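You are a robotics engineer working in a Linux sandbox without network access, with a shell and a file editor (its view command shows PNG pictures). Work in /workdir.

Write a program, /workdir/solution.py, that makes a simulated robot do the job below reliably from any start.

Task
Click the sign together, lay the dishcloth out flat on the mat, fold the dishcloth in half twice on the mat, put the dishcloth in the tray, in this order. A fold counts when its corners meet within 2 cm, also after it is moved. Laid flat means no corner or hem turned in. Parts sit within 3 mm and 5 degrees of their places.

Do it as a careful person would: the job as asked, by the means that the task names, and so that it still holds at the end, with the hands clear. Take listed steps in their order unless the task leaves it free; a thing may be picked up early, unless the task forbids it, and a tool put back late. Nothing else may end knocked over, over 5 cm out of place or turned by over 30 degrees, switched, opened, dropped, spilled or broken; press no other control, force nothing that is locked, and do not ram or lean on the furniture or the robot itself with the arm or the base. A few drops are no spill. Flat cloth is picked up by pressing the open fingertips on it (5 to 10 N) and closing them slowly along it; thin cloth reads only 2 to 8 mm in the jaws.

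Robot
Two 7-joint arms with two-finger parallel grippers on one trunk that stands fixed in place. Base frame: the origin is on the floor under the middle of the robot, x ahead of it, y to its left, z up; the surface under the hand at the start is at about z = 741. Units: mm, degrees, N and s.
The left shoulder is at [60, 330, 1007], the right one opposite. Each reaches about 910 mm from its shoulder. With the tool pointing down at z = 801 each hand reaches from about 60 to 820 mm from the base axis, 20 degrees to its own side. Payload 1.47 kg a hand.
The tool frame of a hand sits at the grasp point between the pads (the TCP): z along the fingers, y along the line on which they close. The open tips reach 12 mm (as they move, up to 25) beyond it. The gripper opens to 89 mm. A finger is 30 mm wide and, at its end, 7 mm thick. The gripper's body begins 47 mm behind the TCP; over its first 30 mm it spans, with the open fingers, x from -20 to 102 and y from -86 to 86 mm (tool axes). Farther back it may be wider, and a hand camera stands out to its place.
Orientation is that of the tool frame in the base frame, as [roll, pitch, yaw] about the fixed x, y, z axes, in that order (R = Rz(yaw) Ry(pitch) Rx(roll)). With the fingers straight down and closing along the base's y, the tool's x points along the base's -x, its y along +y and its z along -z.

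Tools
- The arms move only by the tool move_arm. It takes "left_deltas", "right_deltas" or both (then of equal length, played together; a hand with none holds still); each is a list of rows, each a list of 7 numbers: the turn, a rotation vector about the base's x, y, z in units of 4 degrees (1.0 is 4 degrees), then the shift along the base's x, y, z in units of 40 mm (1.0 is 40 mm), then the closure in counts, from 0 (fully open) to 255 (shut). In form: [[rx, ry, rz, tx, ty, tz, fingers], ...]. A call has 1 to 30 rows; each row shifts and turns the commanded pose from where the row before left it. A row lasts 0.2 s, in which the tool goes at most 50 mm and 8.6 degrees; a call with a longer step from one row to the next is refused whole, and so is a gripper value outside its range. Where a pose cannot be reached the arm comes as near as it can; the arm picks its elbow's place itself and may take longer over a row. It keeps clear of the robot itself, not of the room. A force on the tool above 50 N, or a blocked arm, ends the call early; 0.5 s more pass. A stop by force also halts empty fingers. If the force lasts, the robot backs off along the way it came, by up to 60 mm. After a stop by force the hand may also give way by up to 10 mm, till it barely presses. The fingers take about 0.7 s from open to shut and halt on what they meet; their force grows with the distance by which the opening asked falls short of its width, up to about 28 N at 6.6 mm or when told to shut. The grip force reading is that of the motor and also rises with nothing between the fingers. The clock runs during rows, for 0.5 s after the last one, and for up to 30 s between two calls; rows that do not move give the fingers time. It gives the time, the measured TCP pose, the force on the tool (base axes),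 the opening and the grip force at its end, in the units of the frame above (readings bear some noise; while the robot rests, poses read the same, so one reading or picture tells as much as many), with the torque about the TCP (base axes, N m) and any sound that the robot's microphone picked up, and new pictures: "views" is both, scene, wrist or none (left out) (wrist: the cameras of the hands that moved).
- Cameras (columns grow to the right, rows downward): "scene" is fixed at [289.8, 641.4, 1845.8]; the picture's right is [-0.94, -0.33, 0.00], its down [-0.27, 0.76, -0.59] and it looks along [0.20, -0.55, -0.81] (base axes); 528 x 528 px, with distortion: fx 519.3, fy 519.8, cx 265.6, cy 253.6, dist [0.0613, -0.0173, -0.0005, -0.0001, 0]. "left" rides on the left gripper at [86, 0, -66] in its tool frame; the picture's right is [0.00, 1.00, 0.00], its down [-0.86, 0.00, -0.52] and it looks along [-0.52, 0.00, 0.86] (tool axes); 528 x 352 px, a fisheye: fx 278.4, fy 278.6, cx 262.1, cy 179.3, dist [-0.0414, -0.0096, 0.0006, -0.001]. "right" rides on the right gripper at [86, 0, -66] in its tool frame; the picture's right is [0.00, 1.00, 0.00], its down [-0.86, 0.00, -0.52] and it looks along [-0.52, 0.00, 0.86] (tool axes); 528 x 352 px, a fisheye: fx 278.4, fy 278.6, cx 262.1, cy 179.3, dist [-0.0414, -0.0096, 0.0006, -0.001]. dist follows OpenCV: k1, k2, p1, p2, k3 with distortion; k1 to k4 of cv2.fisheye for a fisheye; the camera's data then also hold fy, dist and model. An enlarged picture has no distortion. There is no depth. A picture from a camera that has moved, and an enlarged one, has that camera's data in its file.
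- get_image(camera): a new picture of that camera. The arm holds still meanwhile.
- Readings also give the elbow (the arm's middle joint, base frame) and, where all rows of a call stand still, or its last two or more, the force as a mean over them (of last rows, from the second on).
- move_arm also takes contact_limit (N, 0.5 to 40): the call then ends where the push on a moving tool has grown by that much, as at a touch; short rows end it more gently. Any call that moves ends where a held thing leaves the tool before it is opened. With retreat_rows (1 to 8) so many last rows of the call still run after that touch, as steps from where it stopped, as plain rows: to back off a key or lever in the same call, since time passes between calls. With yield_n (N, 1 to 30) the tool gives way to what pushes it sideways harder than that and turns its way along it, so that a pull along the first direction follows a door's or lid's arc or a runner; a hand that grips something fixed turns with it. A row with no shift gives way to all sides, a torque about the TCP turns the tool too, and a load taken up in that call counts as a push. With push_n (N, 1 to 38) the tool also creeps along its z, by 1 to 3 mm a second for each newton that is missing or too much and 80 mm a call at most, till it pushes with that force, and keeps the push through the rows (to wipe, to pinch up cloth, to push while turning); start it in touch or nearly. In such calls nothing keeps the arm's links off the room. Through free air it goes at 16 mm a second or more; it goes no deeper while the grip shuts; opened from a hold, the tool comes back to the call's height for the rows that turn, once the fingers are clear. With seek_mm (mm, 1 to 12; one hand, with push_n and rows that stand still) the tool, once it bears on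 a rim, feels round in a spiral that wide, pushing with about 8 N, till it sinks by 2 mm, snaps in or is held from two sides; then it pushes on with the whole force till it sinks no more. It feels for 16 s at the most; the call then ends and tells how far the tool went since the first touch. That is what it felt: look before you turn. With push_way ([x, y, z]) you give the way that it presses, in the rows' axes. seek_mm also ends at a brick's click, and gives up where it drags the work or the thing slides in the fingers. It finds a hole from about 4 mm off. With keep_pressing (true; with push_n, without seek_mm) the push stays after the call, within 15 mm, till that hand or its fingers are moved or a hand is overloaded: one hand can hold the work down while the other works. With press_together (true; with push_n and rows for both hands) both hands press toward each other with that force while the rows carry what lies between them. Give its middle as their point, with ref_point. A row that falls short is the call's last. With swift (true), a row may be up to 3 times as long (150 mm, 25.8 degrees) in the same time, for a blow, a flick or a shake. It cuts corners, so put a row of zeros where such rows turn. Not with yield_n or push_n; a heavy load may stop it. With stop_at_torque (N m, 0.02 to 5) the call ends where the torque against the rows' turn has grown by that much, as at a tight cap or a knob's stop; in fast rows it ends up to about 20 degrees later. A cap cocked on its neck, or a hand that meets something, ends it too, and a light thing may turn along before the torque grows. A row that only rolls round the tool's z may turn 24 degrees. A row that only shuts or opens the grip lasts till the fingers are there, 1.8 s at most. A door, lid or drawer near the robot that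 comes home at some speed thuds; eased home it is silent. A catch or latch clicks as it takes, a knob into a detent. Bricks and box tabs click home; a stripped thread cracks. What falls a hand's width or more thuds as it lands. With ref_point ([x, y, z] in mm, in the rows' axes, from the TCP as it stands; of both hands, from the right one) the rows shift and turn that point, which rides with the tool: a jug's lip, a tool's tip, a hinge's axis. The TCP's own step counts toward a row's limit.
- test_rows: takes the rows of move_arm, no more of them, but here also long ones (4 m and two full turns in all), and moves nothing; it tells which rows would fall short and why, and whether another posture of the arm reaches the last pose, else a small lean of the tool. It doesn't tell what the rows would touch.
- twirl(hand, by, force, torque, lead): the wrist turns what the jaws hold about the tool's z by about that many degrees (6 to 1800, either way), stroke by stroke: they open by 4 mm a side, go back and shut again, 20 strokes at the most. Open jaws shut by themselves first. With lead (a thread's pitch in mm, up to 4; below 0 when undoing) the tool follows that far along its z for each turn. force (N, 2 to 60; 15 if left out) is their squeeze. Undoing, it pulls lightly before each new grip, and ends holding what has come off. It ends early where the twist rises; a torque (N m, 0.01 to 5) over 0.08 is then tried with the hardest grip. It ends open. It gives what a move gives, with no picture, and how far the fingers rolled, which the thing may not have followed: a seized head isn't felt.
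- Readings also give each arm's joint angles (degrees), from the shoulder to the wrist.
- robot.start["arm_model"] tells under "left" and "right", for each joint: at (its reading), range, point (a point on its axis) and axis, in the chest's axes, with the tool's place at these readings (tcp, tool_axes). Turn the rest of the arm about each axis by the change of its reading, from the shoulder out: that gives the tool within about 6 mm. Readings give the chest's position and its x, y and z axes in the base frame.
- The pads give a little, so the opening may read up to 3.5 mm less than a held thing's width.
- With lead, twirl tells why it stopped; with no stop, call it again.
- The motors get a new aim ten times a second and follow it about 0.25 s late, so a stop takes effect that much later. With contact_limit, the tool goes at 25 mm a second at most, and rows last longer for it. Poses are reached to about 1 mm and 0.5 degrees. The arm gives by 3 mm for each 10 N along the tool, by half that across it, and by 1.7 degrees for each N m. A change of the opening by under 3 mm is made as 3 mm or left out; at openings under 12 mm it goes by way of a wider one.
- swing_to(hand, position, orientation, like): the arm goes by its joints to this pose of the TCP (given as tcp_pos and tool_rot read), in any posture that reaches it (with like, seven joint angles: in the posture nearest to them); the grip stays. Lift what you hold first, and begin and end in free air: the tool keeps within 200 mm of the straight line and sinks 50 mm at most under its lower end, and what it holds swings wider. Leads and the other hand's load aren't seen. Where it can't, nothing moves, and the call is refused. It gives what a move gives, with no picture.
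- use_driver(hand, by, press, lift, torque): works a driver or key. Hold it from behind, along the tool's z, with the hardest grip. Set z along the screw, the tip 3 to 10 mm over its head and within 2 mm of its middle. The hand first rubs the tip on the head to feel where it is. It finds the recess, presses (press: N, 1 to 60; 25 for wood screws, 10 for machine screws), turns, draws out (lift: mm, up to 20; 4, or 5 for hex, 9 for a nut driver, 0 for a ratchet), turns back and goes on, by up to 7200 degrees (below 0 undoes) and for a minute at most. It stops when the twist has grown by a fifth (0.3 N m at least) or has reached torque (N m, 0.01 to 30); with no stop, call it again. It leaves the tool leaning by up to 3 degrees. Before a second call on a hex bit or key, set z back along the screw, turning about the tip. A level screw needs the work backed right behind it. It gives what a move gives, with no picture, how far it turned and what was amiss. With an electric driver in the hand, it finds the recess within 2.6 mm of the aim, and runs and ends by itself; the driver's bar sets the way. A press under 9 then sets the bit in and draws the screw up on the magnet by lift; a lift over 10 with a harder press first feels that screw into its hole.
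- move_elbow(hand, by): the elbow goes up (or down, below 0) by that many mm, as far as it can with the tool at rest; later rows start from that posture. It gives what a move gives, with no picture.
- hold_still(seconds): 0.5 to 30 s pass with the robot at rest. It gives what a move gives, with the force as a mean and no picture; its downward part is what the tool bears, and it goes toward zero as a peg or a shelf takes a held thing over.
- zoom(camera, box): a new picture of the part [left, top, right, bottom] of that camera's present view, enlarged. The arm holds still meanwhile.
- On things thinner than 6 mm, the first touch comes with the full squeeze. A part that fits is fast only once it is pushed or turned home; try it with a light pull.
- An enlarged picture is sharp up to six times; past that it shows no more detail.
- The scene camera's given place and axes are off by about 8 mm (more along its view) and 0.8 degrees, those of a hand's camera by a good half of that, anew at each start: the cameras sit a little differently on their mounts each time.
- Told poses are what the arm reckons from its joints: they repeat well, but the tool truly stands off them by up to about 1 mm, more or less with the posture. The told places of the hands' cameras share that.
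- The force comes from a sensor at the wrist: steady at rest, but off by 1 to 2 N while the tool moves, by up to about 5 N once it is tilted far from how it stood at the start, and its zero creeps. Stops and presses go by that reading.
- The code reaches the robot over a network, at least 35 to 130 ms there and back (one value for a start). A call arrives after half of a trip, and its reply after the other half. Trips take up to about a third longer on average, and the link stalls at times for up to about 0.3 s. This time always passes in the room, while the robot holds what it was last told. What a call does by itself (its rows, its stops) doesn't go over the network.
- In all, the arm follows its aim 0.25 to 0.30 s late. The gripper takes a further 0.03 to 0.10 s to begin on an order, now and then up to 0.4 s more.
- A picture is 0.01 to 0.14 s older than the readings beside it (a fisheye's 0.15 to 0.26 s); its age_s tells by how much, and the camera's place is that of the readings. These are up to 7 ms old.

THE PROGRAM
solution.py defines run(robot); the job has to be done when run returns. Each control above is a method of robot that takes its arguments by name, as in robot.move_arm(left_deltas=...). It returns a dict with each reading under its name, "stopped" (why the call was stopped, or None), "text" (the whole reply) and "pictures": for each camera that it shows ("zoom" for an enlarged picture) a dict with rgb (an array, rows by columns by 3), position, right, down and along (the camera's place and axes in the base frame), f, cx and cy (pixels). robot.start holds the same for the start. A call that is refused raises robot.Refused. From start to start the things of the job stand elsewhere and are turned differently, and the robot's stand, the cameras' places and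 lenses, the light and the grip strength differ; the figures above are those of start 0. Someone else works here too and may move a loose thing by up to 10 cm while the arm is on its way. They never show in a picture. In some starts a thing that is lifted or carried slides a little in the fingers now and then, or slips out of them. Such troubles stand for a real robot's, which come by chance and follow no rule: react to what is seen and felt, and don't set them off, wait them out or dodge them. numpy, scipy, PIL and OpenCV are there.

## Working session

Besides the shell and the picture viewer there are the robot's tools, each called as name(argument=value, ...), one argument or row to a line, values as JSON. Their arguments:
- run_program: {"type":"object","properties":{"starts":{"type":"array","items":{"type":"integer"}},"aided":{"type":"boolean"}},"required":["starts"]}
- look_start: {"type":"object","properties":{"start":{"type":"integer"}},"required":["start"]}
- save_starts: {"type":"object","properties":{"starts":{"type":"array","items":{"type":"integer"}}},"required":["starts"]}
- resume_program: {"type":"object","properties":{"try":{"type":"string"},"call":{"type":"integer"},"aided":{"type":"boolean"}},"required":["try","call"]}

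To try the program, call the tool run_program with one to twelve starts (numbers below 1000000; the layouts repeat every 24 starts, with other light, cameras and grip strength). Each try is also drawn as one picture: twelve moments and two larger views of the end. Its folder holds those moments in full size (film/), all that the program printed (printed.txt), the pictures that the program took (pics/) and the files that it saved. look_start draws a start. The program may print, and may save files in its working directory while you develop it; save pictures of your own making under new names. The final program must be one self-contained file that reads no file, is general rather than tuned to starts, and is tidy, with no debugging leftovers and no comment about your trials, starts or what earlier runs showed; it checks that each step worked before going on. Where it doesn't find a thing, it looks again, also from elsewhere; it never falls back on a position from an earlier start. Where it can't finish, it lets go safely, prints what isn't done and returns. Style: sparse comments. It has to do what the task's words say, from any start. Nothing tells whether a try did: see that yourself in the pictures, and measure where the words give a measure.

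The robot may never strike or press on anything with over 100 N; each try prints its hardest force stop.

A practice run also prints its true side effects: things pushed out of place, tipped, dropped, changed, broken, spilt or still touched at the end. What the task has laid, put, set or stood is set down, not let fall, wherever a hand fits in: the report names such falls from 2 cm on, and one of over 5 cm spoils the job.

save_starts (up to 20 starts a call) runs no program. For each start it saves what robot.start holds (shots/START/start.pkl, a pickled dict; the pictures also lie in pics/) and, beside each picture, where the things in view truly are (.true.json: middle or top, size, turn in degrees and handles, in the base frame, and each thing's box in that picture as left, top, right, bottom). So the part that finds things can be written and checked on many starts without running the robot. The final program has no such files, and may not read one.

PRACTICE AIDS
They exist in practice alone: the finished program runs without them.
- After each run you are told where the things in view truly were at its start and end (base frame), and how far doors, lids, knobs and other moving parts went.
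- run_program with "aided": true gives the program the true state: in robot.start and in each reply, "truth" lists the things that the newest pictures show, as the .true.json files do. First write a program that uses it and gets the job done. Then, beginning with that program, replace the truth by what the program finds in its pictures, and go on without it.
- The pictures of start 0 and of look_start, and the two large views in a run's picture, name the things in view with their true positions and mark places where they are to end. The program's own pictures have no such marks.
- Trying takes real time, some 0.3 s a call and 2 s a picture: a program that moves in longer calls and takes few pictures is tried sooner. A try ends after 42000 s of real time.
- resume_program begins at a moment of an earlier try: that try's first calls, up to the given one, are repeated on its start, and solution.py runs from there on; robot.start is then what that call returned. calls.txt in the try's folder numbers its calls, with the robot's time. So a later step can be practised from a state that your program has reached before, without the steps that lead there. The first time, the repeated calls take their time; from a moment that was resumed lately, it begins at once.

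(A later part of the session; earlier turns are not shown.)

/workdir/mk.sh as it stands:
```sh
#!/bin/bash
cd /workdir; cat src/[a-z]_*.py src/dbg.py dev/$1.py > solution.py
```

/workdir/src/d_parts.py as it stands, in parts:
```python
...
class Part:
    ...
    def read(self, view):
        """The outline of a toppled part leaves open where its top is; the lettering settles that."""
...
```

resume_program(
  try="181_start266",
  call=383,
  aided=true,
)

```text
start 266: the program ran to its end; ended at 698 s after 67 calls; force stops 0; side effects: none; picture: runs/186_start266/film.png
truly, at the start (base frame, mm): card frame middle [746.0, -218.0, 768.0], turned 42.0 degrees; offer card middle [724.0, 163.0, 778.0], turned -62.0 degrees; header clip middle [749.0, 254.0, 755.0], turned -138.0 degrees; sign post middle [667.0, -189.0, 749.0], turned -68.0 degrees; dishcloth middle [449.0, 237.0, 739.0], its own corners [[273.0, 397.0, 711.0], [276.0, 119.0, 690.0], [634.0, 90.0, 742.0], [655.0, 361.0, 741.0]], 95% lying open; mat top [490.0, -100.0, 741.0], turned -90.0 degrees; show tray top [610.0, -449.0, 744.0], turned -94.0 degrees; card block middle [723.0, 162.0, 750.0], turned -62.0 degrees; tray middle [610.0, -449.0, 771.0], turned -94.0 degrees; sign foot middle [715.0, 0.0, 752.0], turned -90.0 degrees
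truly, at the end (base frame, mm): card frame middle [715.0, 0.0, 842.0], turned 90.0 degrees; offer card middle [715.0, 1.0, 860.0], turned -90.0 degrees; header clip middle [714.0, 0.0, 895.0], turned 91.0 degrees; sign post middle [715.0, -32.0, 790.0], turned 4.0 degrees; sign post middle [715.0, 32.0, 790.0], turned -89.0 degrees; dishcloth middle [382.0, 237.0, 721.0], its own corners [[292.0, 395.0, 623.0], [282.0, 119.0, 603.0], [548.0, 83.0, 742.0], [570.0, 363.0, 741.0]], 74% lying open; mat top [490.0, -100.0, 741.0], turned -90.0 degrees; show tray top [610.0, -449.0, 744.0], turned -94.0 degrees; tray middle [610.0, -449.0, 771.0], turned -94.0 degrees
CFG off=3.0
#7 PLAN clip left True
#33 clip 0 0 left [ 0.71 -0.14 10.22] [ 0.3 -0.3  1.5]
#37   pushed [-0.69 -0.04 10.02] [ 0.5 -0.4  3. ]
#40 clip 0 1 left [-0.89 -0.94  6.82] [0.3 0.  0.8]
#64   meas m15 foot sup 0.53 [714.   -0.3 752.6] d [ 0.3 -0.1 -0.1] [0. 0. 0.]
#64   meas m16 foot sup 0.54 [714.1  -0.2 752.5] d [ 0.   0.  -0.1] [0. 0. 0.]
#64 check clip 0.99 -0.6
```

```bash
cd /workdir; ./mk.sh e70
```

```text
(no output)
```

run_program(
  starts=[253,254,255,256,257,258,259,260,261,262,263,264],
  aided=true,
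)

```text
start 253: the program ran to its end; ended at 951 s after 578 calls; force stops 0; side effects: none; picture: runs/187_start253/film.png
truly, at the start (base frame, mm): card frame middle [709.0, -202.0, 768.0], turned -128.0 degrees; offer card middle [615.0, 224.0, 778.0], turned -64.0 degrees; sign post middle [599.0, -66.0, 775.0], turned -109.0 degrees; sign post middle [591.0, -142.0, 749.0], turned -141.0 degrees; dishcloth middle [373.0, 349.0, 742.0], its own corners [[221.0, 549.0, 741.0], [165.0, 282.0, 697.0], [521.0, 160.0, 742.0], [585.0, 426.0, 751.0]], 100% lying open; mat top [390.0, -50.0, 741.0], turned -90.0 degrees; show tray top [501.0, -437.0, 744.0], turned -84.0 degrees; tray middle [501.0, -437.0, 771.0], turned -84.0 degrees; card block middle [613.0, 223.0, 750.0], turned -64.0 degrees; sign foot middle [615.0, 50.0, 752.0], turned -90.0 degrees
truly, at the end (base frame, mm): card frame middle [615.0, 49.0, 842.0], turned -89.0 degrees; offer card middle [615.0, 50.0, 860.0], turned -89.0 degrees; header clip middle [616.0, 50.0, 895.0], turned -89.0 degrees; sign post middle [615.0, 18.0, 790.0], turned -117.0 degrees; sign post middle [615.0, 82.0, 790.0], turned 153.0 degrees; dishcloth middle [440.0, -431.0, 750.0], its own corners [[487.0, -327.0, 759.0], [489.0, -329.0, 751.0], [498.0, -328.0, 749.0], [502.0, -332.0, 745.0]], 27% lying open; mat top [390.0, -50.0, 741.0], turned -90.0 degrees; show tray top [500.0, -434.0, 744.0], turned -84.0 degrees; tray middle [500.0, -434.0, 772.0], turned -84.0 degrees
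Done.

start 254: the program ran to its end; ended at 1117 s after 714 calls; force stops 0; side effects: none; picture: runs/187_start254/film.png
truly, at the start (base frame, mm): card frame middle [751.0, -263.0, 768.0], turned -141.0 degrees; offer card middle [763.0, 161.0, 778.0], turned -71.0 degrees; header clip middle [779.0, 326.0, 755.0], turned -79.0 degrees; sign post middle [690.0, 205.0, 749.0], turned -34.0 degrees; sign post middle [721.0, -60.0, 749.0], turned 54.0 degrees; dishcloth middle [510.0, 308.0, 739.0], its own corners [[378.0, 523.0, 741.0], [322.0, 264.0, 675.0], [637.0, 106.0, 742.0], [742.0, 358.0, 741.0]], 100% lying open; mat top [540.0, -50.0, 741.0], turned -90.0 degrees; show tray top [629.0, -493.0, 744.0], turned -84.0 degrees
truly, at the end (base frame, mm): card frame middle [765.0, 49.0, 842.0], turned 90.0 degrees; offer card middle [765.0, 49.0, 860.0], turned -90.0 degrees; header clip middle [766.0, 49.0, 895.0], turned -90.0 degrees; sign post middle [765.0, 17.0, 790.0], turned 159.0 degrees; sign post middle [765.0, 81.0, 790.0], turned -162.0 degrees; dishcloth middle [551.0, -495.0, 750.0], its own corners [[614.0, -399.0, 750.0], [601.0, -393.0, 751.0], [605.0, -389.0, 750.0], [606.0, -395.0, 745.0]], 27% lying open; mat top [540.0, -50.0, 741.0], turned -90.0 degrees; show tray top [629.0, -493.0, 744.0], turned -84.0 degrees; tray middle [629.0, -493.0, 772.0], turned -84.0 degrees
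Done.

start 255: the program ran to its end; ended at 876 s after 553 calls; force stops 0; side effects: none; picture: runs/187_start255/film.png
truly, at the start (base frame, mm): card frame middle [660.0, -177.0, 768.0], turned -77.0 degrees; offer card middle [705.0, 235.0, 778.0], turned -63.0 degrees; header clip middle [572.0, 276.0, 756.0], turned 87.0 degrees; sign post middle [616.0, 240.0, 749.0], turned 106.0 degrees; sign post middle [681.0, -8.0, 749.0], turned -111.0 degrees; dishcloth middle [481.0, 402.0, 741.0], its own corners [[234.0, 454.0, 741.0], [347.0, 196.0, 742.0], [717.0, 353.0, 741.0], [604.0, 610.0, 741.0]], 100% lying open; mat top [440.0, 0.0, 741.0], turned -90.0 degrees; show tray top [496.0, -449.0, 744.0], turned -103.0 degrees; card block middle [703.0, 234.0, 750.0], turned -63.0 degrees; tray middle [496.0, -449.0, 771.0], turned -103.0 degrees; sign foot middle [665.0, 100.0, 752.0], turned -90.0 degrees; leaflet middle [856.0, 113.0, 873.0], turned -89.0 degrees
truly, at the end (base frame, mm): card frame middle [665.0, 100.0, 842.0], turned -89.0 degrees; offer card middle [664.0, 101.0, 860.0], turned -89.0 degrees; header clip middle [664.0, 102.0, 895.0], turned 91.0 degrees; sign post middle [665.0, 68.0, 790.0], turned 175.0 degrees; sign post middle [665.0, 132.0, 790.0], turned 159.0 degrees; dishcloth middle [427.0, -426.0, 750.0], its own corners [[502.0, -340.0, 756.0], [500.0, -340.0, 754.0], [505.0, -340.0, 753.0], [505.0, -344.0, 746.0]], 27% lying open; mat top [440.0, 0.0, 741.0], turned -90.0 degrees; show tray top [496.0, -449.0, 744.0], turned -103.0 degrees; tray middle [496.0, -449.0, 772.0], turned -103.0 degrees
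Trying again: the clip has been moved.
Done.

start 256: the program ran to its end; ended at 1136 s after 773 calls; force stops 0; side effects: none; picture: runs/187_start256/film.png
truly, at the start (base frame, mm): card frame middle [685.0, -271.0, 768.0], turned 109.0 degrees; offer card middle [735.0, 154.0, 778.0], turned -93.0 degrees; header clip middle [654.0, 177.0, 755.0], turned -109.0 degrees; sign post middle [696.0, -180.0, 749.0], turned 25.0 degrees; sign post middle [771.0, -290.0, 749.0], turned -121.0 degrees; dishcloth middle [474.0, 249.0, 742.0], its own corners [[279.0, 408.0, 740.0], [264.0, 128.0, 729.0], [661.0, 114.0, 754.0], [680.0, 375.0, 741.0]], 100% lying open; mat top [490.0, -100.0, 741.0], turned -90.0 degrees; show tray top [609.0, -524.0, 744.0], turned -99.0 degrees; card block middle [734.0, 154.0, 750.0], turned -93.0 degrees; sign foot middle [715.0, 0.0, 752.0], turned -90.0 degrees; leaflet middle [901.0, 45.0, 873.0], turned -88.0 degrees; tray middle [609.0, -524.0, 771.0], turned -99.0 degrees
truly, at the end (base frame, mm): card frame middle [715.0, 0.0, 842.0], turned -90.0 degrees; offer card middle [715.0, -1.0, 860.0], turned -90.0 degrees; header clip middle [714.0, 0.0, 895.0], turned -90.0 degrees; sign post middle [715.0, -32.0, 790.0], turned -169.0 degrees; sign post middle [715.0, 32.0, 790.0], turned -80.0 degrees; dishcloth middle [537.0, -512.0, 751.0], its own corners [[591.0, -415.0, 762.0], [588.0, -411.0, 757.0], [592.0, -411.0, 756.0], [596.0, -415.0, 748.0]], 26% lying open; mat top [490.0, -100.0, 741.0], turned -90.0 degrees; show tray top [609.0, -524.0, 744.0], turned -99.0 degrees; tray middle [609.0, -524.0, 771.0], turned -99.0 degrees
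Trying again: the frame does not go in.
Trying again: the hand cannot reach the cloth.
Done.

start 257: the program ran to its end; ended at 971 s after 617 calls; force stops 0; side effects: none; picture: runs/187_start257/film.png
truly, at the start (base frame, mm): card frame middle [640.0, -146.0, 769.0], turned -168.0 degrees; offer card middle [687.0, 216.0, 778.0], turned -70.0 degrees; header clip middle [717.0, 326.0, 755.0], turned -90.0 degrees; sign post middle [650.0, -49.0, 749.0], turned 162.0 degrees; sign post middle [723.0, -103.0, 749.0], turned -98.0 degrees; dishcloth middle [384.0, 328.0, 736.0], its own corners [[231.0, 485.0, 689.0], [228.0, 206.0, 674.0], [569.0, 178.0, 742.0], [584.0, 459.0, 741.0]], 92% lying open; mat top [440.0, 0.0, 741.0], turned -90.0 degrees; show tray top [495.0, -425.0, 744.0], turned -99.0 degrees; tray middle [495.0, -425.0, 771.0], turned -99.0 degrees; sign foot middle [665.0, 100.0, 752.0], turned -90.0 degrees
truly, at the end (base frame, mm): card frame middle [665.0, 100.0, 842.0], turned -90.0 degrees; offer card middle [665.0, 101.0, 860.0], turned -90.0 degrees; header clip middle [667.0, 100.0, 895.0], turned 90.0 degrees; sign post middle [665.0, 132.0, 790.0], turned -151.0 degrees; sign post middle [665.0, 68.0, 790.0], turned -74.0 degrees; dishcloth middle [421.0, -409.0, 750.0], its own corners [[499.0, -321.0, 756.0], [497.0, -323.0, 748.0], [499.0, -322.0, 746.0], [500.0, -328.0, 745.0]], 26% lying open; mat top [440.0, 0.0, 741.0], turned -90.0 degrees; show tray top [495.0, -425.0, 744.0], turned -99.0 degrees; tray middle [495.0, -425.0, 772.0], turned -99.0 degrees
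Trying again: the right hand did not arrive: stopped in row 3 (right hand): the held thing left the tool; the commanded pose is now the measured one.
Trying again: the post slipped out of the fingers.
Trying again: the left arm was stopped: stopped (left hand): the held thing left the tool; the commanded pose is now the measured one.
Trying again: the clip slipped out of the fingers.
Done.

start 258: the program ran to its end; ended at 824 s after 519 calls; force stops 0; side effects: none; picture: runs/187_start258/film.png
truly, at the start (base frame, mm): card frame middle [701.0, 24.0, 768.0], turned 112.0 degrees; offer card middle [765.0, 291.0, 778.0], turned -102.0 degrees; header clip middle [727.0, 407.0, 755.0], turned -135.0 degrees; sign post middle [688.0, 312.0, 749.0], turned -3.0 degrees; sign post middle [674.0, -82.0, 750.0], turned 31.0 degrees; dishcloth middle [455.0, 448.0, 739.0], its own corners [[269.0, 574.0, 696.0], [268.0, 294.0, 726.0], [664.0, 328.0, 741.0], [637.0, 608.0, 741.0]], 100% lying open; mat top [490.0, 50.0, 741.0], turned -90.0 degrees; show tray top [561.0, -386.0, 744.0], turned -88.0 degrees; card block middle [763.0, 292.0, 750.0], turned -102.0 degrees; tray middle [561.0, -386.0, 771.0], turned -88.0 degrees; sign foot middle [715.0, 150.0, 752.0], turned -90.0 degrees
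truly, at the end (base frame, mm): card frame middle [714.0, 150.0, 842.0], turned 91.0 degrees; offer card middle [715.0, 151.0, 860.0], turned 91.0 degrees; header clip middle [716.0, 151.0, 895.0], turned 91.0 degrees; sign post middle [715.0, 118.0, 790.0], turned -48.0 degrees; sign post middle [714.0, 182.0, 790.0], turned 170.0 degrees; dishcloth middle [507.0, -379.0, 750.0], its own corners [[559.0, -275.0, 757.0], [563.0, -279.0, 753.0], [562.0, -278.0, 752.0], [565.0, -281.0, 746.0]], 26% lying open; mat top [490.0, 50.0, 741.0], turned -90.0 degrees; show tray top [560.0, -385.0, 744.0], turned -88.0 degrees; tray middle [560.0, -385.0, 772.0], turned -88.0 degrees
Done.

start 259: the program ran to its end; ended at 846 s after 535 calls; force stops 0; side effects: none; picture: runs/187_start259/film.png
truly, at the start (base frame, mm): card frame middle [669.0, -75.0, 768.0], turned -85.0 degrees; offer card middle [709.0, 313.0, 778.0], turned -87.0 degrees; header clip middle [718.0, 443.0, 755.0], turned -23.0 degrees; sign post middle [704.0, 47.0, 749.0], turned 46.0 degrees; sign post middle [780.0, -97.0, 749.0], turned -25.0 degrees; dishcloth middle [473.0, 459.0, 740.0], its own corners [[259.0, 562.0, 708.0], [298.0, 286.0, 741.0], [694.0, 361.0, 741.0], [638.0, 637.0, 741.0]], 100% lying open; mat top [490.0, 50.0, 741.0], turned -90.0 degrees; show tray top [551.0, -321.0, 744.0], turned -99.0 degrees; card block middle [707.0, 313.0, 750.0], turned -87.0 degrees; tray middle [551.0, -321.0, 771.0], turned -99.0 degrees; sign foot middle [715.0, 150.0, 752.0], turned -90.0 degrees
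truly, at the end (base frame, mm): card frame middle [715.0, 150.0, 842.0], turned -91.0 degrees; offer card middle [714.0, 150.0, 860.0], turned -91.0 degrees; header clip middle [714.0, 151.0, 895.0], turned -90.0 degrees; sign post middle [715.0, 182.0, 790.0], turned -178.0 degrees; sign post middle [715.0, 118.0, 790.0], turned 144.0 degrees; dishcloth middle [484.0, -305.0, 750.0], its own corners [[550.0, -228.0, 757.0], [548.0, -212.0, 753.0], [580.0, -219.0, 750.0], [543.0, -215.0, 746.0]], 30% lying open; mat top [490.0, 50.0, 741.0], turned -90.0 degrees; show tray top [551.0, -321.0, 744.0], turned -99.0 degrees; tray middle [551.0, -321.0, 772.0], turned -99.0 degrees
Trying again: the post has been moved.
Done.

start 260: the program ran to its end; ended at 1185 s after 730 calls; force stops 0; side effects: none; picture: runs/187_start260/film.png
truly, at the start (base frame, mm): card frame middle [681.0, -186.0, 768.0], turned -6.0 degrees; offer card middle [641.0, 204.0, 778.0], turned -94.0 degrees; header clip middle [622.0, 384.0, 755.0], turned 91.0 degrees; sign post middle [790.0, -135.0, 749.0], turned 11.0 degrees; sign post middle [662.0, -80.0, 749.0], turned 113.0 degrees; dishcloth middle [410.0, 331.0, 740.0], its own corners [[216.0, 466.0, 708.0], [216.0, 185.0, 727.0], [615.0, 202.0, 741.0], [599.0, 483.0, 741.0]], 100% lying open; mat top [440.0, -50.0, 741.0], turned -90.0 degrees; show tray top [522.0, -482.0, 744.0], turned -93.0 degrees; card block middle [639.0, 204.0, 750.0], turned -94.0 degrees; sign foot middle [665.0, 50.0, 752.0], turned -90.0 degrees; leaflet middle [822.0, 116.0, 873.0], turned -94.0 degrees; tray middle [522.0, -482.0, 771.0], turned -93.0 degrees
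truly, at the end (base frame, mm): card frame middle [665.0, 50.0, 842.0], turned 90.0 degrees; offer card middle [665.0, 50.0, 860.0], turned -90.0 degrees; header clip middle [666.0, 50.0, 895.0], turned -91.0 degrees; sign post middle [665.0, 82.0, 790.0], turned 161.0 degrees; sign post middle [665.0, 18.0, 790.0], turned 108.0 degrees; dishcloth middle [447.0, -471.0, 751.0], its own corners [[509.0, -379.0, 756.0], [507.0, -380.0, 754.0], [509.0, -372.0, 757.0], [511.0, -374.0, 752.0]], 26% lying open; mat top [440.0, -50.0, 741.0], turned -90.0 degrees; show tray top [522.0, -482.0, 744.0], turned -93.0 degrees; tray middle [522.0, -482.0, 772.0], turned -93.0 degrees
Trying again: the post was not gripped.
Trying again: the right hand did not arrive: stopped in row 3 (right hand): the held thing left the tool; the commanded pose is now the measured one.
Trying again: the frame slipped out of the fingers.
Trying again: the left arm was stopped: stopped (left hand): the held thing left the tool; the commanded pose is now the measured one.
Trying again: the clip slipped out of the fingers.
Done.

start 261: the program ran to its end; ended at 896 s after 561 calls; force stops 0; side effects: none; picture: runs/187_start261/film.png
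truly, at the start (base frame, mm): card frame middle [787.0, -276.0, 768.0], turned 92.0 degrees; offer card middle [685.0, 183.0, 778.0], turned -116.0 degrees; header clip middle [790.0, 311.0, 755.0], turned -82.0 degrees; sign post middle [626.0, -139.0, 749.0], turned 47.0 degrees; sign post middle [629.0, -279.0, 749.0], turned -42.0 degrees; dishcloth middle [414.0, 388.0, 740.0], its own corners [[208.0, 456.0, 683.0], [266.0, 192.0, 741.0], [646.0, 324.0, 741.0], [550.0, 588.0, 741.0]], 100% lying open; mat top [440.0, -50.0, 741.0], turned -90.0 degrees; show tray top [554.0, -489.0, 744.0], turned -91.0 degrees; tray middle [554.0, -489.0, 771.0], turned -91.0 degrees; card block middle [683.0, 184.0, 750.0], turned -116.0 degrees; sign foot middle [665.0, 50.0, 752.0], turned -90.0 degrees
truly, at the end (base frame, mm): card frame middle [665.0, 50.0, 842.0], turned 90.0 degrees; offer card middle [664.0, 51.0, 860.0], turned 90.0 degrees; header clip middle [664.0, 52.0, 895.0], turned -91.0 degrees; sign post middle [665.0, 82.0, 790.0], turned -136.0 degrees; sign post middle [665.0, 18.0, 790.0], turned -151.0 degrees; dishcloth middle [486.0, -480.0, 750.0], its own corners [[535.0, -379.0, 761.0], [539.0, -381.0, 753.0], [547.0, -381.0, 752.0], [550.0, -385.0, 745.0]], 26% lying open; mat top [440.0, -50.0, 741.0], turned -90.0 degrees; show tray top [554.0, -489.0, 744.0], turned -91.0 degrees; tray middle [554.0, -489.0, 772.0], turned -91.0 degrees
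Done.

start 262: the program ran to its end; ended at 866 s after 553 calls; force stops 0; side effects: none; picture: runs/187_start262/film.png
truly, at the start (base frame, mm): card frame middle [702.0, -204.0, 768.0], turned -170.0 degrees; offer card middle [639.0, 301.0, 778.0], turned -62.0 degrees; header clip middle [679.0, 409.0, 755.0], turned 107.0 degrees; sign post middle [761.0, -99.0, 749.0], turned -139.0 degrees; sign post middle [645.0, -81.0, 749.0], turned -127.0 degrees; dishcloth middle [405.0, 338.0, 739.0], its own corners [[227.0, 515.0, 731.0], [223.0, 237.0, 686.0], [576.0, 168.0, 742.0], [620.0, 446.0, 741.0]], 100% lying open; mat top [440.0, 0.0, 741.0], turned -90.0 degrees; show tray top [540.0, -423.0, 744.0], turned -98.0 degrees; tray middle [540.0, -423.0, 771.0], turned -98.0 degrees; card block middle [637.0, 301.0, 750.0], turned -62.0 degrees
truly, at the end (base frame, mm): card frame middle [665.0, 99.0, 842.0], turned -90.0 degrees; offer card middle [664.0, 98.0, 860.0], turned -90.0 degrees; header clip middle [664.0, 100.0, 895.0], turned 90.0 degrees; sign post middle [665.0, 68.0, 790.0], turned -139.0 degrees; sign post middle [665.0, 132.0, 790.0], turned -152.0 degrees; dishcloth middle [472.0, -407.0, 750.0], its own corners [[539.0, -316.0, 759.0], [534.0, -313.0, 754.0], [537.0, -313.0, 752.0], [537.0, -315.0, 749.0]], 25% lying open; mat top [440.0, 0.0, 741.0], turned -90.0 degrees; show tray top [540.0, -422.0, 744.0], turned -98.0 degrees; tray middle [540.0, -422.0, 772.0], turned -98.0 degrees
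Done.

start 263: the program ran to its end; ended at 1004 s after 608 calls; force stops 0; side effects: none; picture: runs/187_start263/film.png
truly, at the start (base frame, mm): card frame middle [769.0, -265.0, 768.0], turned -172.0 degrees; offer card middle [757.0, 193.0, 778.0], turned -61.0 degrees; header clip middle [639.0, 404.0, 755.0], turned -21.0 degrees; sign post middle [698.0, -104.0, 749.0], turned 169.0 degrees; sign post middle [768.0, 85.0, 749.0], turned 62.0 degrees; dishcloth middle [460.0, 263.0, 740.0], its own corners [[267.0, 393.0, 703.0], [269.0, 112.0, 731.0], [666.0, 141.0, 741.0], [634.0, 399.0, 772.0]], 100% lying open; mat top [490.0, -50.0, 741.0], turned -90.0 degrees; show tray top [537.0, -486.0, 744.0], turned -103.0 degrees
truly, at the end (base frame, mm): card frame middle [715.0, 51.0, 842.0], turned -90.0 degrees; offer card middle [714.0, 50.0, 860.0], turned -90.0 degrees; header clip middle [714.0, 50.0, 895.0], turned -90.0 degrees; sign post middle [715.0, 82.0, 790.0], turned -149.0 degrees; sign post middle [715.0, 18.0, 790.0], turned -105.0 degrees; dishcloth middle [471.0, -464.0, 750.0], its own corners [[546.0, -377.0, 754.0], [537.0, -374.0, 754.0], [544.0, -376.0, 753.0], [545.0, -380.0, 747.0]], 26% lying open; mat top [490.0, -50.0, 741.0], turned -90.0 degrees; show tray top [537.0, -485.0, 744.0], turned -103.0 degrees; tray middle [537.0, -485.0, 772.0], turned -103.0 degrees
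Trying again: the foot has been moved.
Done.

start 264: the program ran to its end; ended at 893 s after 579 calls; force stops 0; side effects: none; picture: runs/187_start264/film.png
truly, at the start (base frame, mm): card frame middle [678.0, -317.0, 769.0], turned -164.0 degrees; offer card middle [693.0, 149.0, 778.0], turned -87.0 degrees; header clip middle [689.0, 272.0, 755.0], turned 82.0 degrees; sign post middle [685.0, -209.0, 749.0], turned 176.0 degrees; sign post middle [670.0, -111.0, 749.0], turned 98.0 degrees; dishcloth middle [458.0, 253.0, 739.0], its own corners [[316.0, 462.0, 741.0], [273.0, 199.0, 674.0], [592.0, 52.0, 742.0], [691.0, 315.0, 741.0]], 100% lying open; mat top [490.0, -100.0, 741.0], turned -90.0 degrees; show tray top [545.0, -543.0, 744.0], turned -80.0 degrees; card block middle [691.0, 149.0, 750.0], turned -87.0 degrees
truly, at the end (base frame, mm): card frame middle [715.0, -1.0, 842.0], turned -90.0 degrees; offer card middle [716.0, 0.0, 860.0], turned -90.0 degrees; header clip middle [716.0, 0.0, 895.0], turned 90.0 degrees; sign post middle [715.0, 31.0, 790.0], turned -145.0 degrees; sign post middle [715.0, -33.0, 790.0], turned -151.0 degrees; dishcloth middle [572.0, -529.0, 750.0], its own corners [[626.0, -428.0, 760.0], [618.0, -426.0, 756.0], [621.0, -423.0, 755.0], [623.0, -428.0, 748.0]], 27% lying open; mat top [490.0, -100.0, 741.0], turned -90.0 degrees; show tray top [545.0, -543.0, 744.0], turned -80.0 degrees; tray middle [545.0, -543.0, 771.0], turned -80.0 degrees
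Done.
```

```bash
cd /workdir; python3 tmp/c5.py 187 | cut -c1-260; echo; grep -n "FAILED" runs/187_start256/log.txt runs/187_start260/log.txt runs/187_start263/log.txt | cut -c1-220; awk '/ place /{f=1} f' runs/187_start259/log.txt | cut -c1-200
```

```text
253 - sh [13,12] [2.3,2.3] [-1,-3][4,-6] r p33 sc 8/6 4/4 O [8,-5,17] drag 1 Q [[3,6,1],[7,11,11]] 20 > [[0,-3,-1],[3,5,1],[0,4,11]] 14 T [[-4,-4,-1],[8,0,2],[2,-4,14]] 16 ov [[-3,-5,-4],[9,0,2],[11,3,10]] 21 m0.91
254 - sh [5,11] [2.5,3.2] [0,-7][6,-8] r p0 sc 8/6 4/3 O [9,-1,13] drag 8 Q [[1,3,1],[8,3,5]] 13 > [[0,-7,-1],[1,3,1],[2,0,5]] 11 T [[-1,-7,-2],[3,-4,2],[-8,-11,3]] 14 ov [[-1,-6,-5],[4,-4,1],[-8,-11,0]] 14 m0.91
255 - sh [4,12] [2.3,2.3] [1,-4][4,-7] l p3 sc 7/6 4/4 O [7,1,9] drag 31 Q [[2,2,0],[7,1,7]] 12 > [[1,-5,-2],[2,2,0],[4,-1,6]] 9 T [[-1,-5,-3],[5,-3,1],[2,-4,3]] 7 ov [[0,-4,-7],[5,-1,1],[3,0,3]] 11 m0.90
256 - sh [10,14] [2.5,2.5] [-2,-4][6,-7] r p8 sc 8/7 3/3 O [9,-7,19] drag 10 Q [[3,4,1],[9,1,13]] 19 > [[-2,-4,-1],[4,4,1],[5,-1,13]] 16 T [[-3,-5,-8],[4,1,1],[2,-4,6]] 15 ov [[-3,-5,-8],[4,1,1],[2,-4,6]] 15 m0.84
257 - sh [8,15] [2.3,2.3] [1,-2][5,-6] l p8 sc 8/6 5/3 O [7,1,16] drag 28 Q [[2,7,0],[8,5,14]] 19 > [[0,-3,-2],[2,7,0],[1,1,11]] 14 T [[-2,-6,-1],[3,-1,2],[1,1,12]] 15 ov [[-2,-6,-1],[2,-1,2],[0,1,10]] 13 m0.87
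258 - sh [5,12] [2.5,2.5] [-1,-4][5,-8] l p0 sc 6/6 8/3 O [3,-1,13] drag 20 Q [[-3,5,2],[3,6,12]] 16 > [[-1,-3,-1],[-3,5,2],[-1,3,10]] 13 T [[-3,-4,-1],[-2,-2,2],[-4,-4,11]] 12 ov [[-3,-3,-6],[-1,-1,1],[3,3,5]] 14 m0.87
259 - sh [4,9] [5.2,2.3] [78,-56][3,-3] l p56 sc 9/4 7/3 O [45,-15,16] drag 28 Q [[37,8,7],[41,-15,17]] 96 > [[87,-39,0],[36,7,7],[40,-15,16]] 96 T [[37,-2,0],[31,3,4],[28,-18,18]] 38 ov [[37,0,-4],[33,4,3],[29,-12,7]] 37 m0.97
260 - sh [6,11] [2.3,2.3] [-2,-4][5,-9] r p3 sc 8/6 3/3 O [6,-5,16] drag 3 Q [[2,0,1],[6,0,10]] 14 > [[-1,-4,-1],[3,0,1],[6,0,9]] 13 T [[-3,-3,-6],[1,-12,-1],[-1,-10,5]] 13 ov [[-2,-2,-5],[2,-8,-3],[0,-7,-1]] 9 m0.90
261 - sh [8,11] [2.4,2.4] [-3,-4][6,-9] r p0 sc 8/6 3/3 O [9,-11,20] drag 5 Q [[3,0,2],[11,7,13]] 22 > [[-1,-4,-1],[3,0,2],[3,1,12]] 15 T [[-3,-6,-2],[8,-1,2],[2,-9,16]] 19 ov [[-3,-4,-7],[8,1,1],[12,3,9]] 23 m0.90
262 - sh [5,13] [2.4,2.4] [0,-3][4,-6] r p8 sc 8/7 4/4 O [8,-12,18] drag 2 Q [[2,2,0],[8,6,11]] 18 > [[0,-3,-2],[2,2,0],[0,1,10]] 13 T [[0,-2,-3],[3,-1,1],[-2,-7,13]] 17 ov [[0,-2,-3],[3,0,2],[-2,-3,7]] 10 m0.87
263 - sh [5,15] [2.3,2.3] [0,-7][3,-7] r p4 sc 8/6 4/4 O [10,-6,15] drag 0 Q [[6,1,2],[12,8,10]] 22 > [[0,-6,-1],[5,1,2],[1,2,7]] 11 T [[-1,-4,-6],[6,0,1],[-2,-4,4]] 11 ov [[-1,-4,-6],[7,1,1],[-2,-1,1]] 12 m0.87
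264 - sh [7,13] [2.5,2.5] [2,-4][5,-6] r p0 sc 7/6 7/3 O [9,-6,16] drag 6 Q [[4,2,1],[10,7,9]] 17 > [[2,-4,-2],[3,3,0],[1,1,10]] 13 T [[0,-6,-3],[3,-2,1],[-4,-7,11]] 15 ov [[-1,-5,-7],[3,-2,1],[-4,-6,5]] 12 m0.93

runs/187_start256/log.txt:21:#134 FAILED swing_to was refused: it found no way there; nothing moved < call _logged swing go click_in
runs/187_start256/log.txt:79:#260 FAILED swing_to was refused: it found no way there; nothing moved < call _logged swing go click_in
runs/187_start256/log.txt:80:#261 FAILED swing_to was refused: it found no way there; nothing moved < call _logged swing swing go
runs/187_start256/log.txt:198:#362 FAILED the frame does not go in < feel_in click_in mount build_sign do_sign
runs/187_start256/log.txt:335:#761 FAILED the hand cannot reach the cloth < easiest straighten check_tray persist do_cloth
runs/187_start260/log.txt:17:#112 FAILED the post was not gripped < take_hold pick fetch mount build_sign
runs/187_start260/log.txt:66:#247 FAILED the right hand did not arrive: stopped in row 3 (right hand): the held thing left the tool; the commanded pose is now the measured one < move pick fetch mount build_sign
runs/187_start260/log.txt:67:#247 FAILED the frame slipped out of the fingers < lose still_held mount build_sign do_sign
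runs/187_start260/log.txt:130:#399 FAILED the left arm was stopped: stopped (left hand): the held thing left the tool; the commanded pose is now the measured one < swing go click_in mount build_sign
runs/187_start260/log.txt:131:#399 FAILED the clip slipped out of the fingers < lose still_held mount build_sign do_sign
runs/187_start263/log.txt:17:#116 FAILED swing_to was refused: it found no way there; nothing moved < call _logged swing go click_in
runs/187_start263/log.txt:28:#126 FAILED the foot has been moved < sight_in click_in mount build_sign do_sign
#404 place [30,50,0] 88
#411 level [  1. -11.]
#412 level [ 2. -1.]
#413 pinch [5.2, 2.3]
#415 held [2.3, 2.3]
#429 strip [[4,195,1],[82,251,0],[75,-145,3],[72,-148,2]]
#429 shear [4,9]
#429 strip m0.94 a1.00 yaw 90 B-T left,right [78,-56] [3,-3]
#437 miss 20.4 roll 2.14 [499.7 -74.8 764.1] [-3.3  1.7 12.2]
#438 miss 5.7 roll 3.14 [499.7 -75.3 764.1] [-1.7 -0.5 11. ]
#439 miss 3.4 roll 3.42 [499.6 -76.1 763.9] [-0.8 -1.6 10.7]
#441 scoop 8.7 3.5
#443 top 56 [[83,-41,0],[30,-206,152],[35,-193,146]] y174
#445 far left 0.84 87.5 [-1,-18,0]
#447 down [[87,-39,0],[41,-75,28],[48,-65,23]] y174
#449 open [[88,-40,0],[39,8,8],[45,-15,16]] y174
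#451 brushed [[89,-37,0],[37,10,6],[42,-13,16]] y202
#459 tray sure 0.89 [ 550. -320.  740.] -9.5
#470 quarter [[11,165,1],[100,202,1],[63,212,8],[58,189,18]]
#470 quarter m0.99 a1.12 yaw 88 [[87,-41,0],[37,8,7],[41,-15,17]] SPREAD 96
#494 quarter [[12,165,1],[101,200,1],[65,209,8],[60,187,17]]
#494 quarter m0.98 a1.11 yaw 88 [[87,-39,0],[36,7,7],[40,-15,16]] SPREAD 96
#494 way 17.8 [ 0.01  0.21 -0.98] heading -93
#499 miss -0.0 roll 4.87 [504.2  70.5 767.3] [-3.2 -3.3 11.5]
#501 scoop 7.2 3.2
#502 s [[85,-41,0],[36,6,5],[36,-18,16]] y206
#505 c [[37,1,0],[31,6,4],[29,-15,18]] y-275
#516 tray sure 0.64 [ 550. -320.  740.] -9.0
#517 tray [[52,-272,4],[89,-274,4],[58,-268,8],[59,-289,22]]
#517 tray m0.97 a1.08 yaw 84 [[37,-2,0],[31,3,4],[28,-18,18]] SPREAD 38
#523 level [-4.]
#532 tray sure 0.64 [ 550. -320.  740.] -9.5
#533 tray [[53,-265,5],[90,-269,9],[58,-262,12],[60,-278,16]]
#533 tray m0.97 a1.07 yaw 84 [[37,0,-4],[33,4,3],[29,-12,7]] SPREAD 37
```

```bash
cd /workdir; cat > tmp/pinchstat.py <<'E'
import glob,re,numpy as np
n=0
for f in sorted(glob.glob('runs/1[5-9]*/log.txt')):
    s=open(f).read()
    m=re.search(r'pinch (\[.*?\])\n#\d+ held (\[.*?\]).*?B-T left,right (\[.*?\]) (\[.*?\])',s,re.S)
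    if not m: continue
    w,h,l,r=[np.array(eval(m[i])) for i in (1,2,3,4)]; n+=1
    if w.max()>3.0 or max(np.hypot(*l),np.hypot(*r))>16: print(f.split('/')[1],w,h,l,r)
print(n)
E
python3 tmp/pinchstat.py; ls runs/187_start259/pics | tail -42 | grep png | tr '\n' ' '
```

```text
150_start73 [4.  1.6] [1.9 0. ] [   7 -122] [232 143]
150_start76 [4.3 2.3] [2.3 2.3] [-2 -3] [ 5 -7]
150_start78 [2.  3.2] [2.  2.4] [ 3 -4] [ 5 -6]
150_start90 [3.2 2.8] [0.4 2.8] [56 -9] [ 0 11]
151_start75 [4.  2.3] [2.3 2.3] [-1 -5] [ 6 -8]
151_start76 [3.3 2.3] [2.3 2.3] [-2 -2] [ 5 -8]
151_start77 [2.4 3.1] [2.4 3.1] [ 0 -5] [ 2 -7]
151_start80 [2.4 4. ] [2.4 2.4] [-1 -5] [ 5 -7]
151_start82 [2.4 3.9] [2.4 2.4] [ 0 -4] [ 3 -6]
151_start85 [5.2 2.3] [2.3 2.3] [-1 -4] [ 4 -8]
151_start94 [2.3 4.7] [2.3 2.3] [-1 -5] [ 5 -7]
152_start72 [2.4 6.5] [2.4 2.4] [-1 -4] [ 6 -6]
152_start80 [2.4 4. ] [2.4 2.4] [ 0 -6] [ 5 -8]
153_start76 [2.3 3.3] [2.3 3.3] [-1  0] [ 1 -5]
153_start77 [3.1 2.4] [2.7 2.4] [-2 -6] [ 6 -7]
153_start80 [2.4 4.8] [2.4 2.4] [-1 -5] [ 5 -7]
153_start94 [3.9 2.3] [2.3 2.3] [-2 -5] [ 4 -7]
154_start75 [2.3 4.3] [2.3 2.3] [ 0 -4] [ 5 -8]
154_start76 [2.3 3.3] [2.3 2.3] [-2 -1] [ 3 -7]
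154_start80 [4.4 2.4] [2.4 2.4] [ 0 -5] [ 5 -7]
154_start85 [5.2 2.3] [2.3 2.3] [-2 -5] [ 5 -6]
154_start95 [2.5 5.9] [2.5 2.5] [-1 -6] [ 5 -6]
155_start132 [3.1 2.4] [2.4 2.4] [ 1 -5] [ 3 -3]
155_start139 [4.7 2.5] [2.5 2.5] [-2 -5] [ 4 -8]
155_start159 [2.4 3.6] [2.4 3.2] [-1 -3] [ 3 -6]
155_start160 [4.7 2.3] [2.3 2.3] [-1 -4] [ 4 -6]
155_start162 [6.1 2.5] [2.5 2.5] [-3 -3] [ 6 -6]
156_start75 [5.6 2.3] [2.3 2.3] [-3 -4] [ 4 -7]
156_start77 [2.4 3.1] [2.4 3.1] [ 0 -5] [ 2 -7]
156_start80 [2.4 3.2] [2.4 3.2] [ 0 -4] [ 3 -7]
156_start86 [2.5 3.1] [2.5 2.5] [ 2 -6] [ 5 -6]
156_start95 [2.5 4.3] [2.5 2.5] [-1 -6] [ 5 -7]
157_start146 [2.4 4.8] [2.4 2.4] [ 0 -2] [ 3 -4]
157_start148 [3.2 2.3] [2.3 2.3] [ 1 -2] [ 3 -5]
157_start165 [2.8 4.1] [2.8 2.4] [-3 -4] [  4 -10]
157_start166 [2.4 4.5] [2.4 2.4] [ 0 -5] [ 5 -8]
157_start167 [4.9 2.3] [2.3 2.3] [ 1 -3] [ 4 -4]
157_start171 [3.1 2.8] [2.8 2.8] [-2 -1] [ 1 -6]
158_start146 [2.4 6.8] [2.4 2.4] [-1 -3] [ 2 -5]
158_start173 [2.4 3.1] [2.4 3.1] [-2 -1] [ 2 -6]
158_start177 [2.4 3.6] [2.4 2.4] [-2 -4] [ 5 -7]
159_start74 [3.2 3.2] [2.3 2.8] [ 1 -1] [ 1 -3]
159_start78 [5.2 2.4] [2.4 2.4] [-1 -7] [ 5 -9]
159_start83 [2.5 2.5] [2.5 2.5] [18 -4] [  4 -11]
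160_start182 [4.4 3. ] [2.2 3. ] [ 1 -6] [ 2 -7]
160_start188 [2.4 4. ] [2.4 2.4] [-1 -5] [ 5 -8]
160_start196 [3.8 2.4] [2.4 2.4] [2 2] [ 4 -6]
160_start199 [2.4 3.5] [2.4 2.4] [-2 -4] [ 6 -7]
160_start204 [2.3 3.1] [2.3 2.7] [ 1 -5] [ 3 -6]
162_start74 [3.7 2.8] [2.3 2.8] [ 0 -4] [ 5 -6]
162_start77 [2.4 3.1] [2.4 3.1] [-1 -5] [ 1 -7]
162_start85 [4.8 2.3] [2.3 2.3] [-3 -7] [  6 -10]
163_start72 [5.1 2.4] [2.4 2.4] [14 -7] [  6 -10]
163_start73 [2.5 5.9] [2.5 2.5] [ 0 -6] [ 1 -6]
163_start76 [3.3 2.3] [2.6 2.3] [-2 -4] [ 4 -7]
163_start77 [3.1 2.4] [2.7 2.4] [-2 -6] [ 6 -7]
163_start78 [2.4 5.2] [2.4 2.4] [-1 -6] [ 5 -8]
163_start79 [5.1 2.4] [2.4 2.4] [-1 -3] [ 5 -5]
163_start90 [3.2 2.8] [2.4 2.8] [-3 -5] [ 3 -7]
164_start77 [3.1 2.4] [2.4 2.4] [ 0 -6] [ 5 -7]
164_start80 [2.4 4.8] [2.4 2.4] [-1 -6] [ 5 -8]
164_start85 [4.4 2.3] [2.3 2.3] [-2 -6] [ 4 -6]
164_start89 [5.3 2.5] [2.5 2.5] [-1 -3] [ 4 -7]
164_start91 [2.3 2.3] [2.3 2.3] [ 48 -30] [ 4 -9]
166_start72 [2.4 4.8] [2.4 2.4] [ 0 -3] [ 6 -6]
166_start76 [5.3 2.3] [2.3 2.3] [ 0 -2] [ 4 -6]
166_start80 [4.  4.4] [2.4 2.4] [ 1 -6] [ 5 -7]
166_start83 [5.3 2.5] [2.5 2.5] [-2 -2] [ 4 -8]
166_start85 [4.4 2.3] [2.3 2.3] [-2 -5] [ 5 -7]
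166_start89 [4.  2.5] [2.5 2.5] [-1 -3] [ 4 -6]
167_start72 [2.4 2.4] [2.4 2.4] [24 -5] [ 4 -9]
167_start76 [4.3 2.3] [2.3 2.3] [ 1 -3] [ 5 -5]
167_start77 [3.1 2.4] [2.7 2.4] [-1 -5] [ 6 -7]
167_start80 [3.6 2.4] [2.4 2.4] [ 1 -6] [ 5 -7]
167_start95 [2.5 4.7] [2.5 2.5] [ 0 -5] [ 6 -7]
168_start77 [3.7 3.1] [2.4 3.1] [-1 -5] [ 4 -7]
168_start80 [3.6 4. ] [2.4 2.4] [-1 -5] [ 5 -8]
168_start85 [5.2 5.6] [2.3 2.3] [-1 -5] [ 4 -6]
168_start95 [2.5 5.6] [2.5 2.5] [ 0 -5] [ 3 -7]
176_start74 [3.2 3.2] [2.3 2.8] [ 0 -3] [ 5 -5]
176_start76 [4.3 2.3] [2.3 2.3] [ 0 -1] [ 3 -5]
176_start80 [2.4 3.6] [2.4 3.2] [-1 -5] [ 3 -7]
176_start89 [5.9 2.5] [2.5 2.5] [-1 -4] [ 5 -6]
176_start90 [2.4 3.2] [2.4 2.8] [-3 -5] [ 5 -8]
179_start0 [2.6 3.2] [2.6 3.2] [ 1 -2] [ 2 -5]
179_start107 [2.7 4.1] [2.7 2.4] [25  1] [ 5 -2]
179_start144 [2.4 2.4] [2.4 2.4] [37  9] [1 6]
179_start168 [6.  2.3] [2.3 2.3] [ 9 -3] [ 6 -6]
179_start216 [2.9 3.3] [2.9 2.9] [-1 -4] [ 3 -8]
179_start24 [2.3 4.3] [2.3 2.3] [ 1 -6] [ 6 -4]
179_start48 [4.8 4.4] [2.2 2.2] [-1 -4] [ 5 -6]
179_start72 [5.4 2.4] [2.4 2.4] [  8 -10] [  4 -13]
180_start242 [4.4 4.4] [2.2 2.2] [-1 -6] [ 6 -6]
180_start244 [2.4 3.1] [2.4 3.1] [-2  1] [ 3 -5]
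180_start247 [4.3 5.3] [2.4 2.4] [-1 -4] [ 5 -6]
180_start248 [2.5 4.7] [2.5 2.5] [ 0 -4] [ 4 -5]
180_start249 [2.4 4. ] [2.4 2.4] [-2 -6] [  5 -15]
180_start250 [4.  2.5] [2.5 2.5] [-3 -5] [ 4 -7]
187_start254 [2.5 3.2] [2.5 2.5] [ 0 -7] [ 6 -8]
187_start259 [5.2 2.3] [2.3 2.3] [ 78 -56] [ 3 -3]
250
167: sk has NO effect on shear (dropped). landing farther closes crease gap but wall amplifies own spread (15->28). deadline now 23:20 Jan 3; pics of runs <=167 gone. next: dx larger
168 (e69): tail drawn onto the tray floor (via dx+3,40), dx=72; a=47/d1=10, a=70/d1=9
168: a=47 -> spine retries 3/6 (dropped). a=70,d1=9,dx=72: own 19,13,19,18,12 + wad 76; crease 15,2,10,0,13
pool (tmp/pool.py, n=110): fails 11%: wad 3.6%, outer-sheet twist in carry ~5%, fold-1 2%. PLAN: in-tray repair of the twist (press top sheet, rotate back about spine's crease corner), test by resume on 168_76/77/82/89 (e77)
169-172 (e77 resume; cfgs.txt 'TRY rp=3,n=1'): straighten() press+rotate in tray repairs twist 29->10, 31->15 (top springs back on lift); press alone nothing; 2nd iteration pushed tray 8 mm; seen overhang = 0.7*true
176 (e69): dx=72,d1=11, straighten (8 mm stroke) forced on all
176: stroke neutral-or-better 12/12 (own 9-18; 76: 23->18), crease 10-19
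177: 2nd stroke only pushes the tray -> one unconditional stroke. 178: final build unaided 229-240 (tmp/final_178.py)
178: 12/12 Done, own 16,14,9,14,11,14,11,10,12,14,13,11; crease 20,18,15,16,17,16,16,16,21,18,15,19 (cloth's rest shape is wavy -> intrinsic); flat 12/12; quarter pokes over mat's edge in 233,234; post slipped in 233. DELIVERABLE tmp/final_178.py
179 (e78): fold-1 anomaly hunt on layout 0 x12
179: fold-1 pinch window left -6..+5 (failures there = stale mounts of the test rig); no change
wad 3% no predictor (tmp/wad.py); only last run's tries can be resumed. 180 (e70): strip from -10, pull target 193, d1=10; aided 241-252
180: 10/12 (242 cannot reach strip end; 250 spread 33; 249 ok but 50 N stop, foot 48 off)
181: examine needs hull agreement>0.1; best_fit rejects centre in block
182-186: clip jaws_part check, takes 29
```

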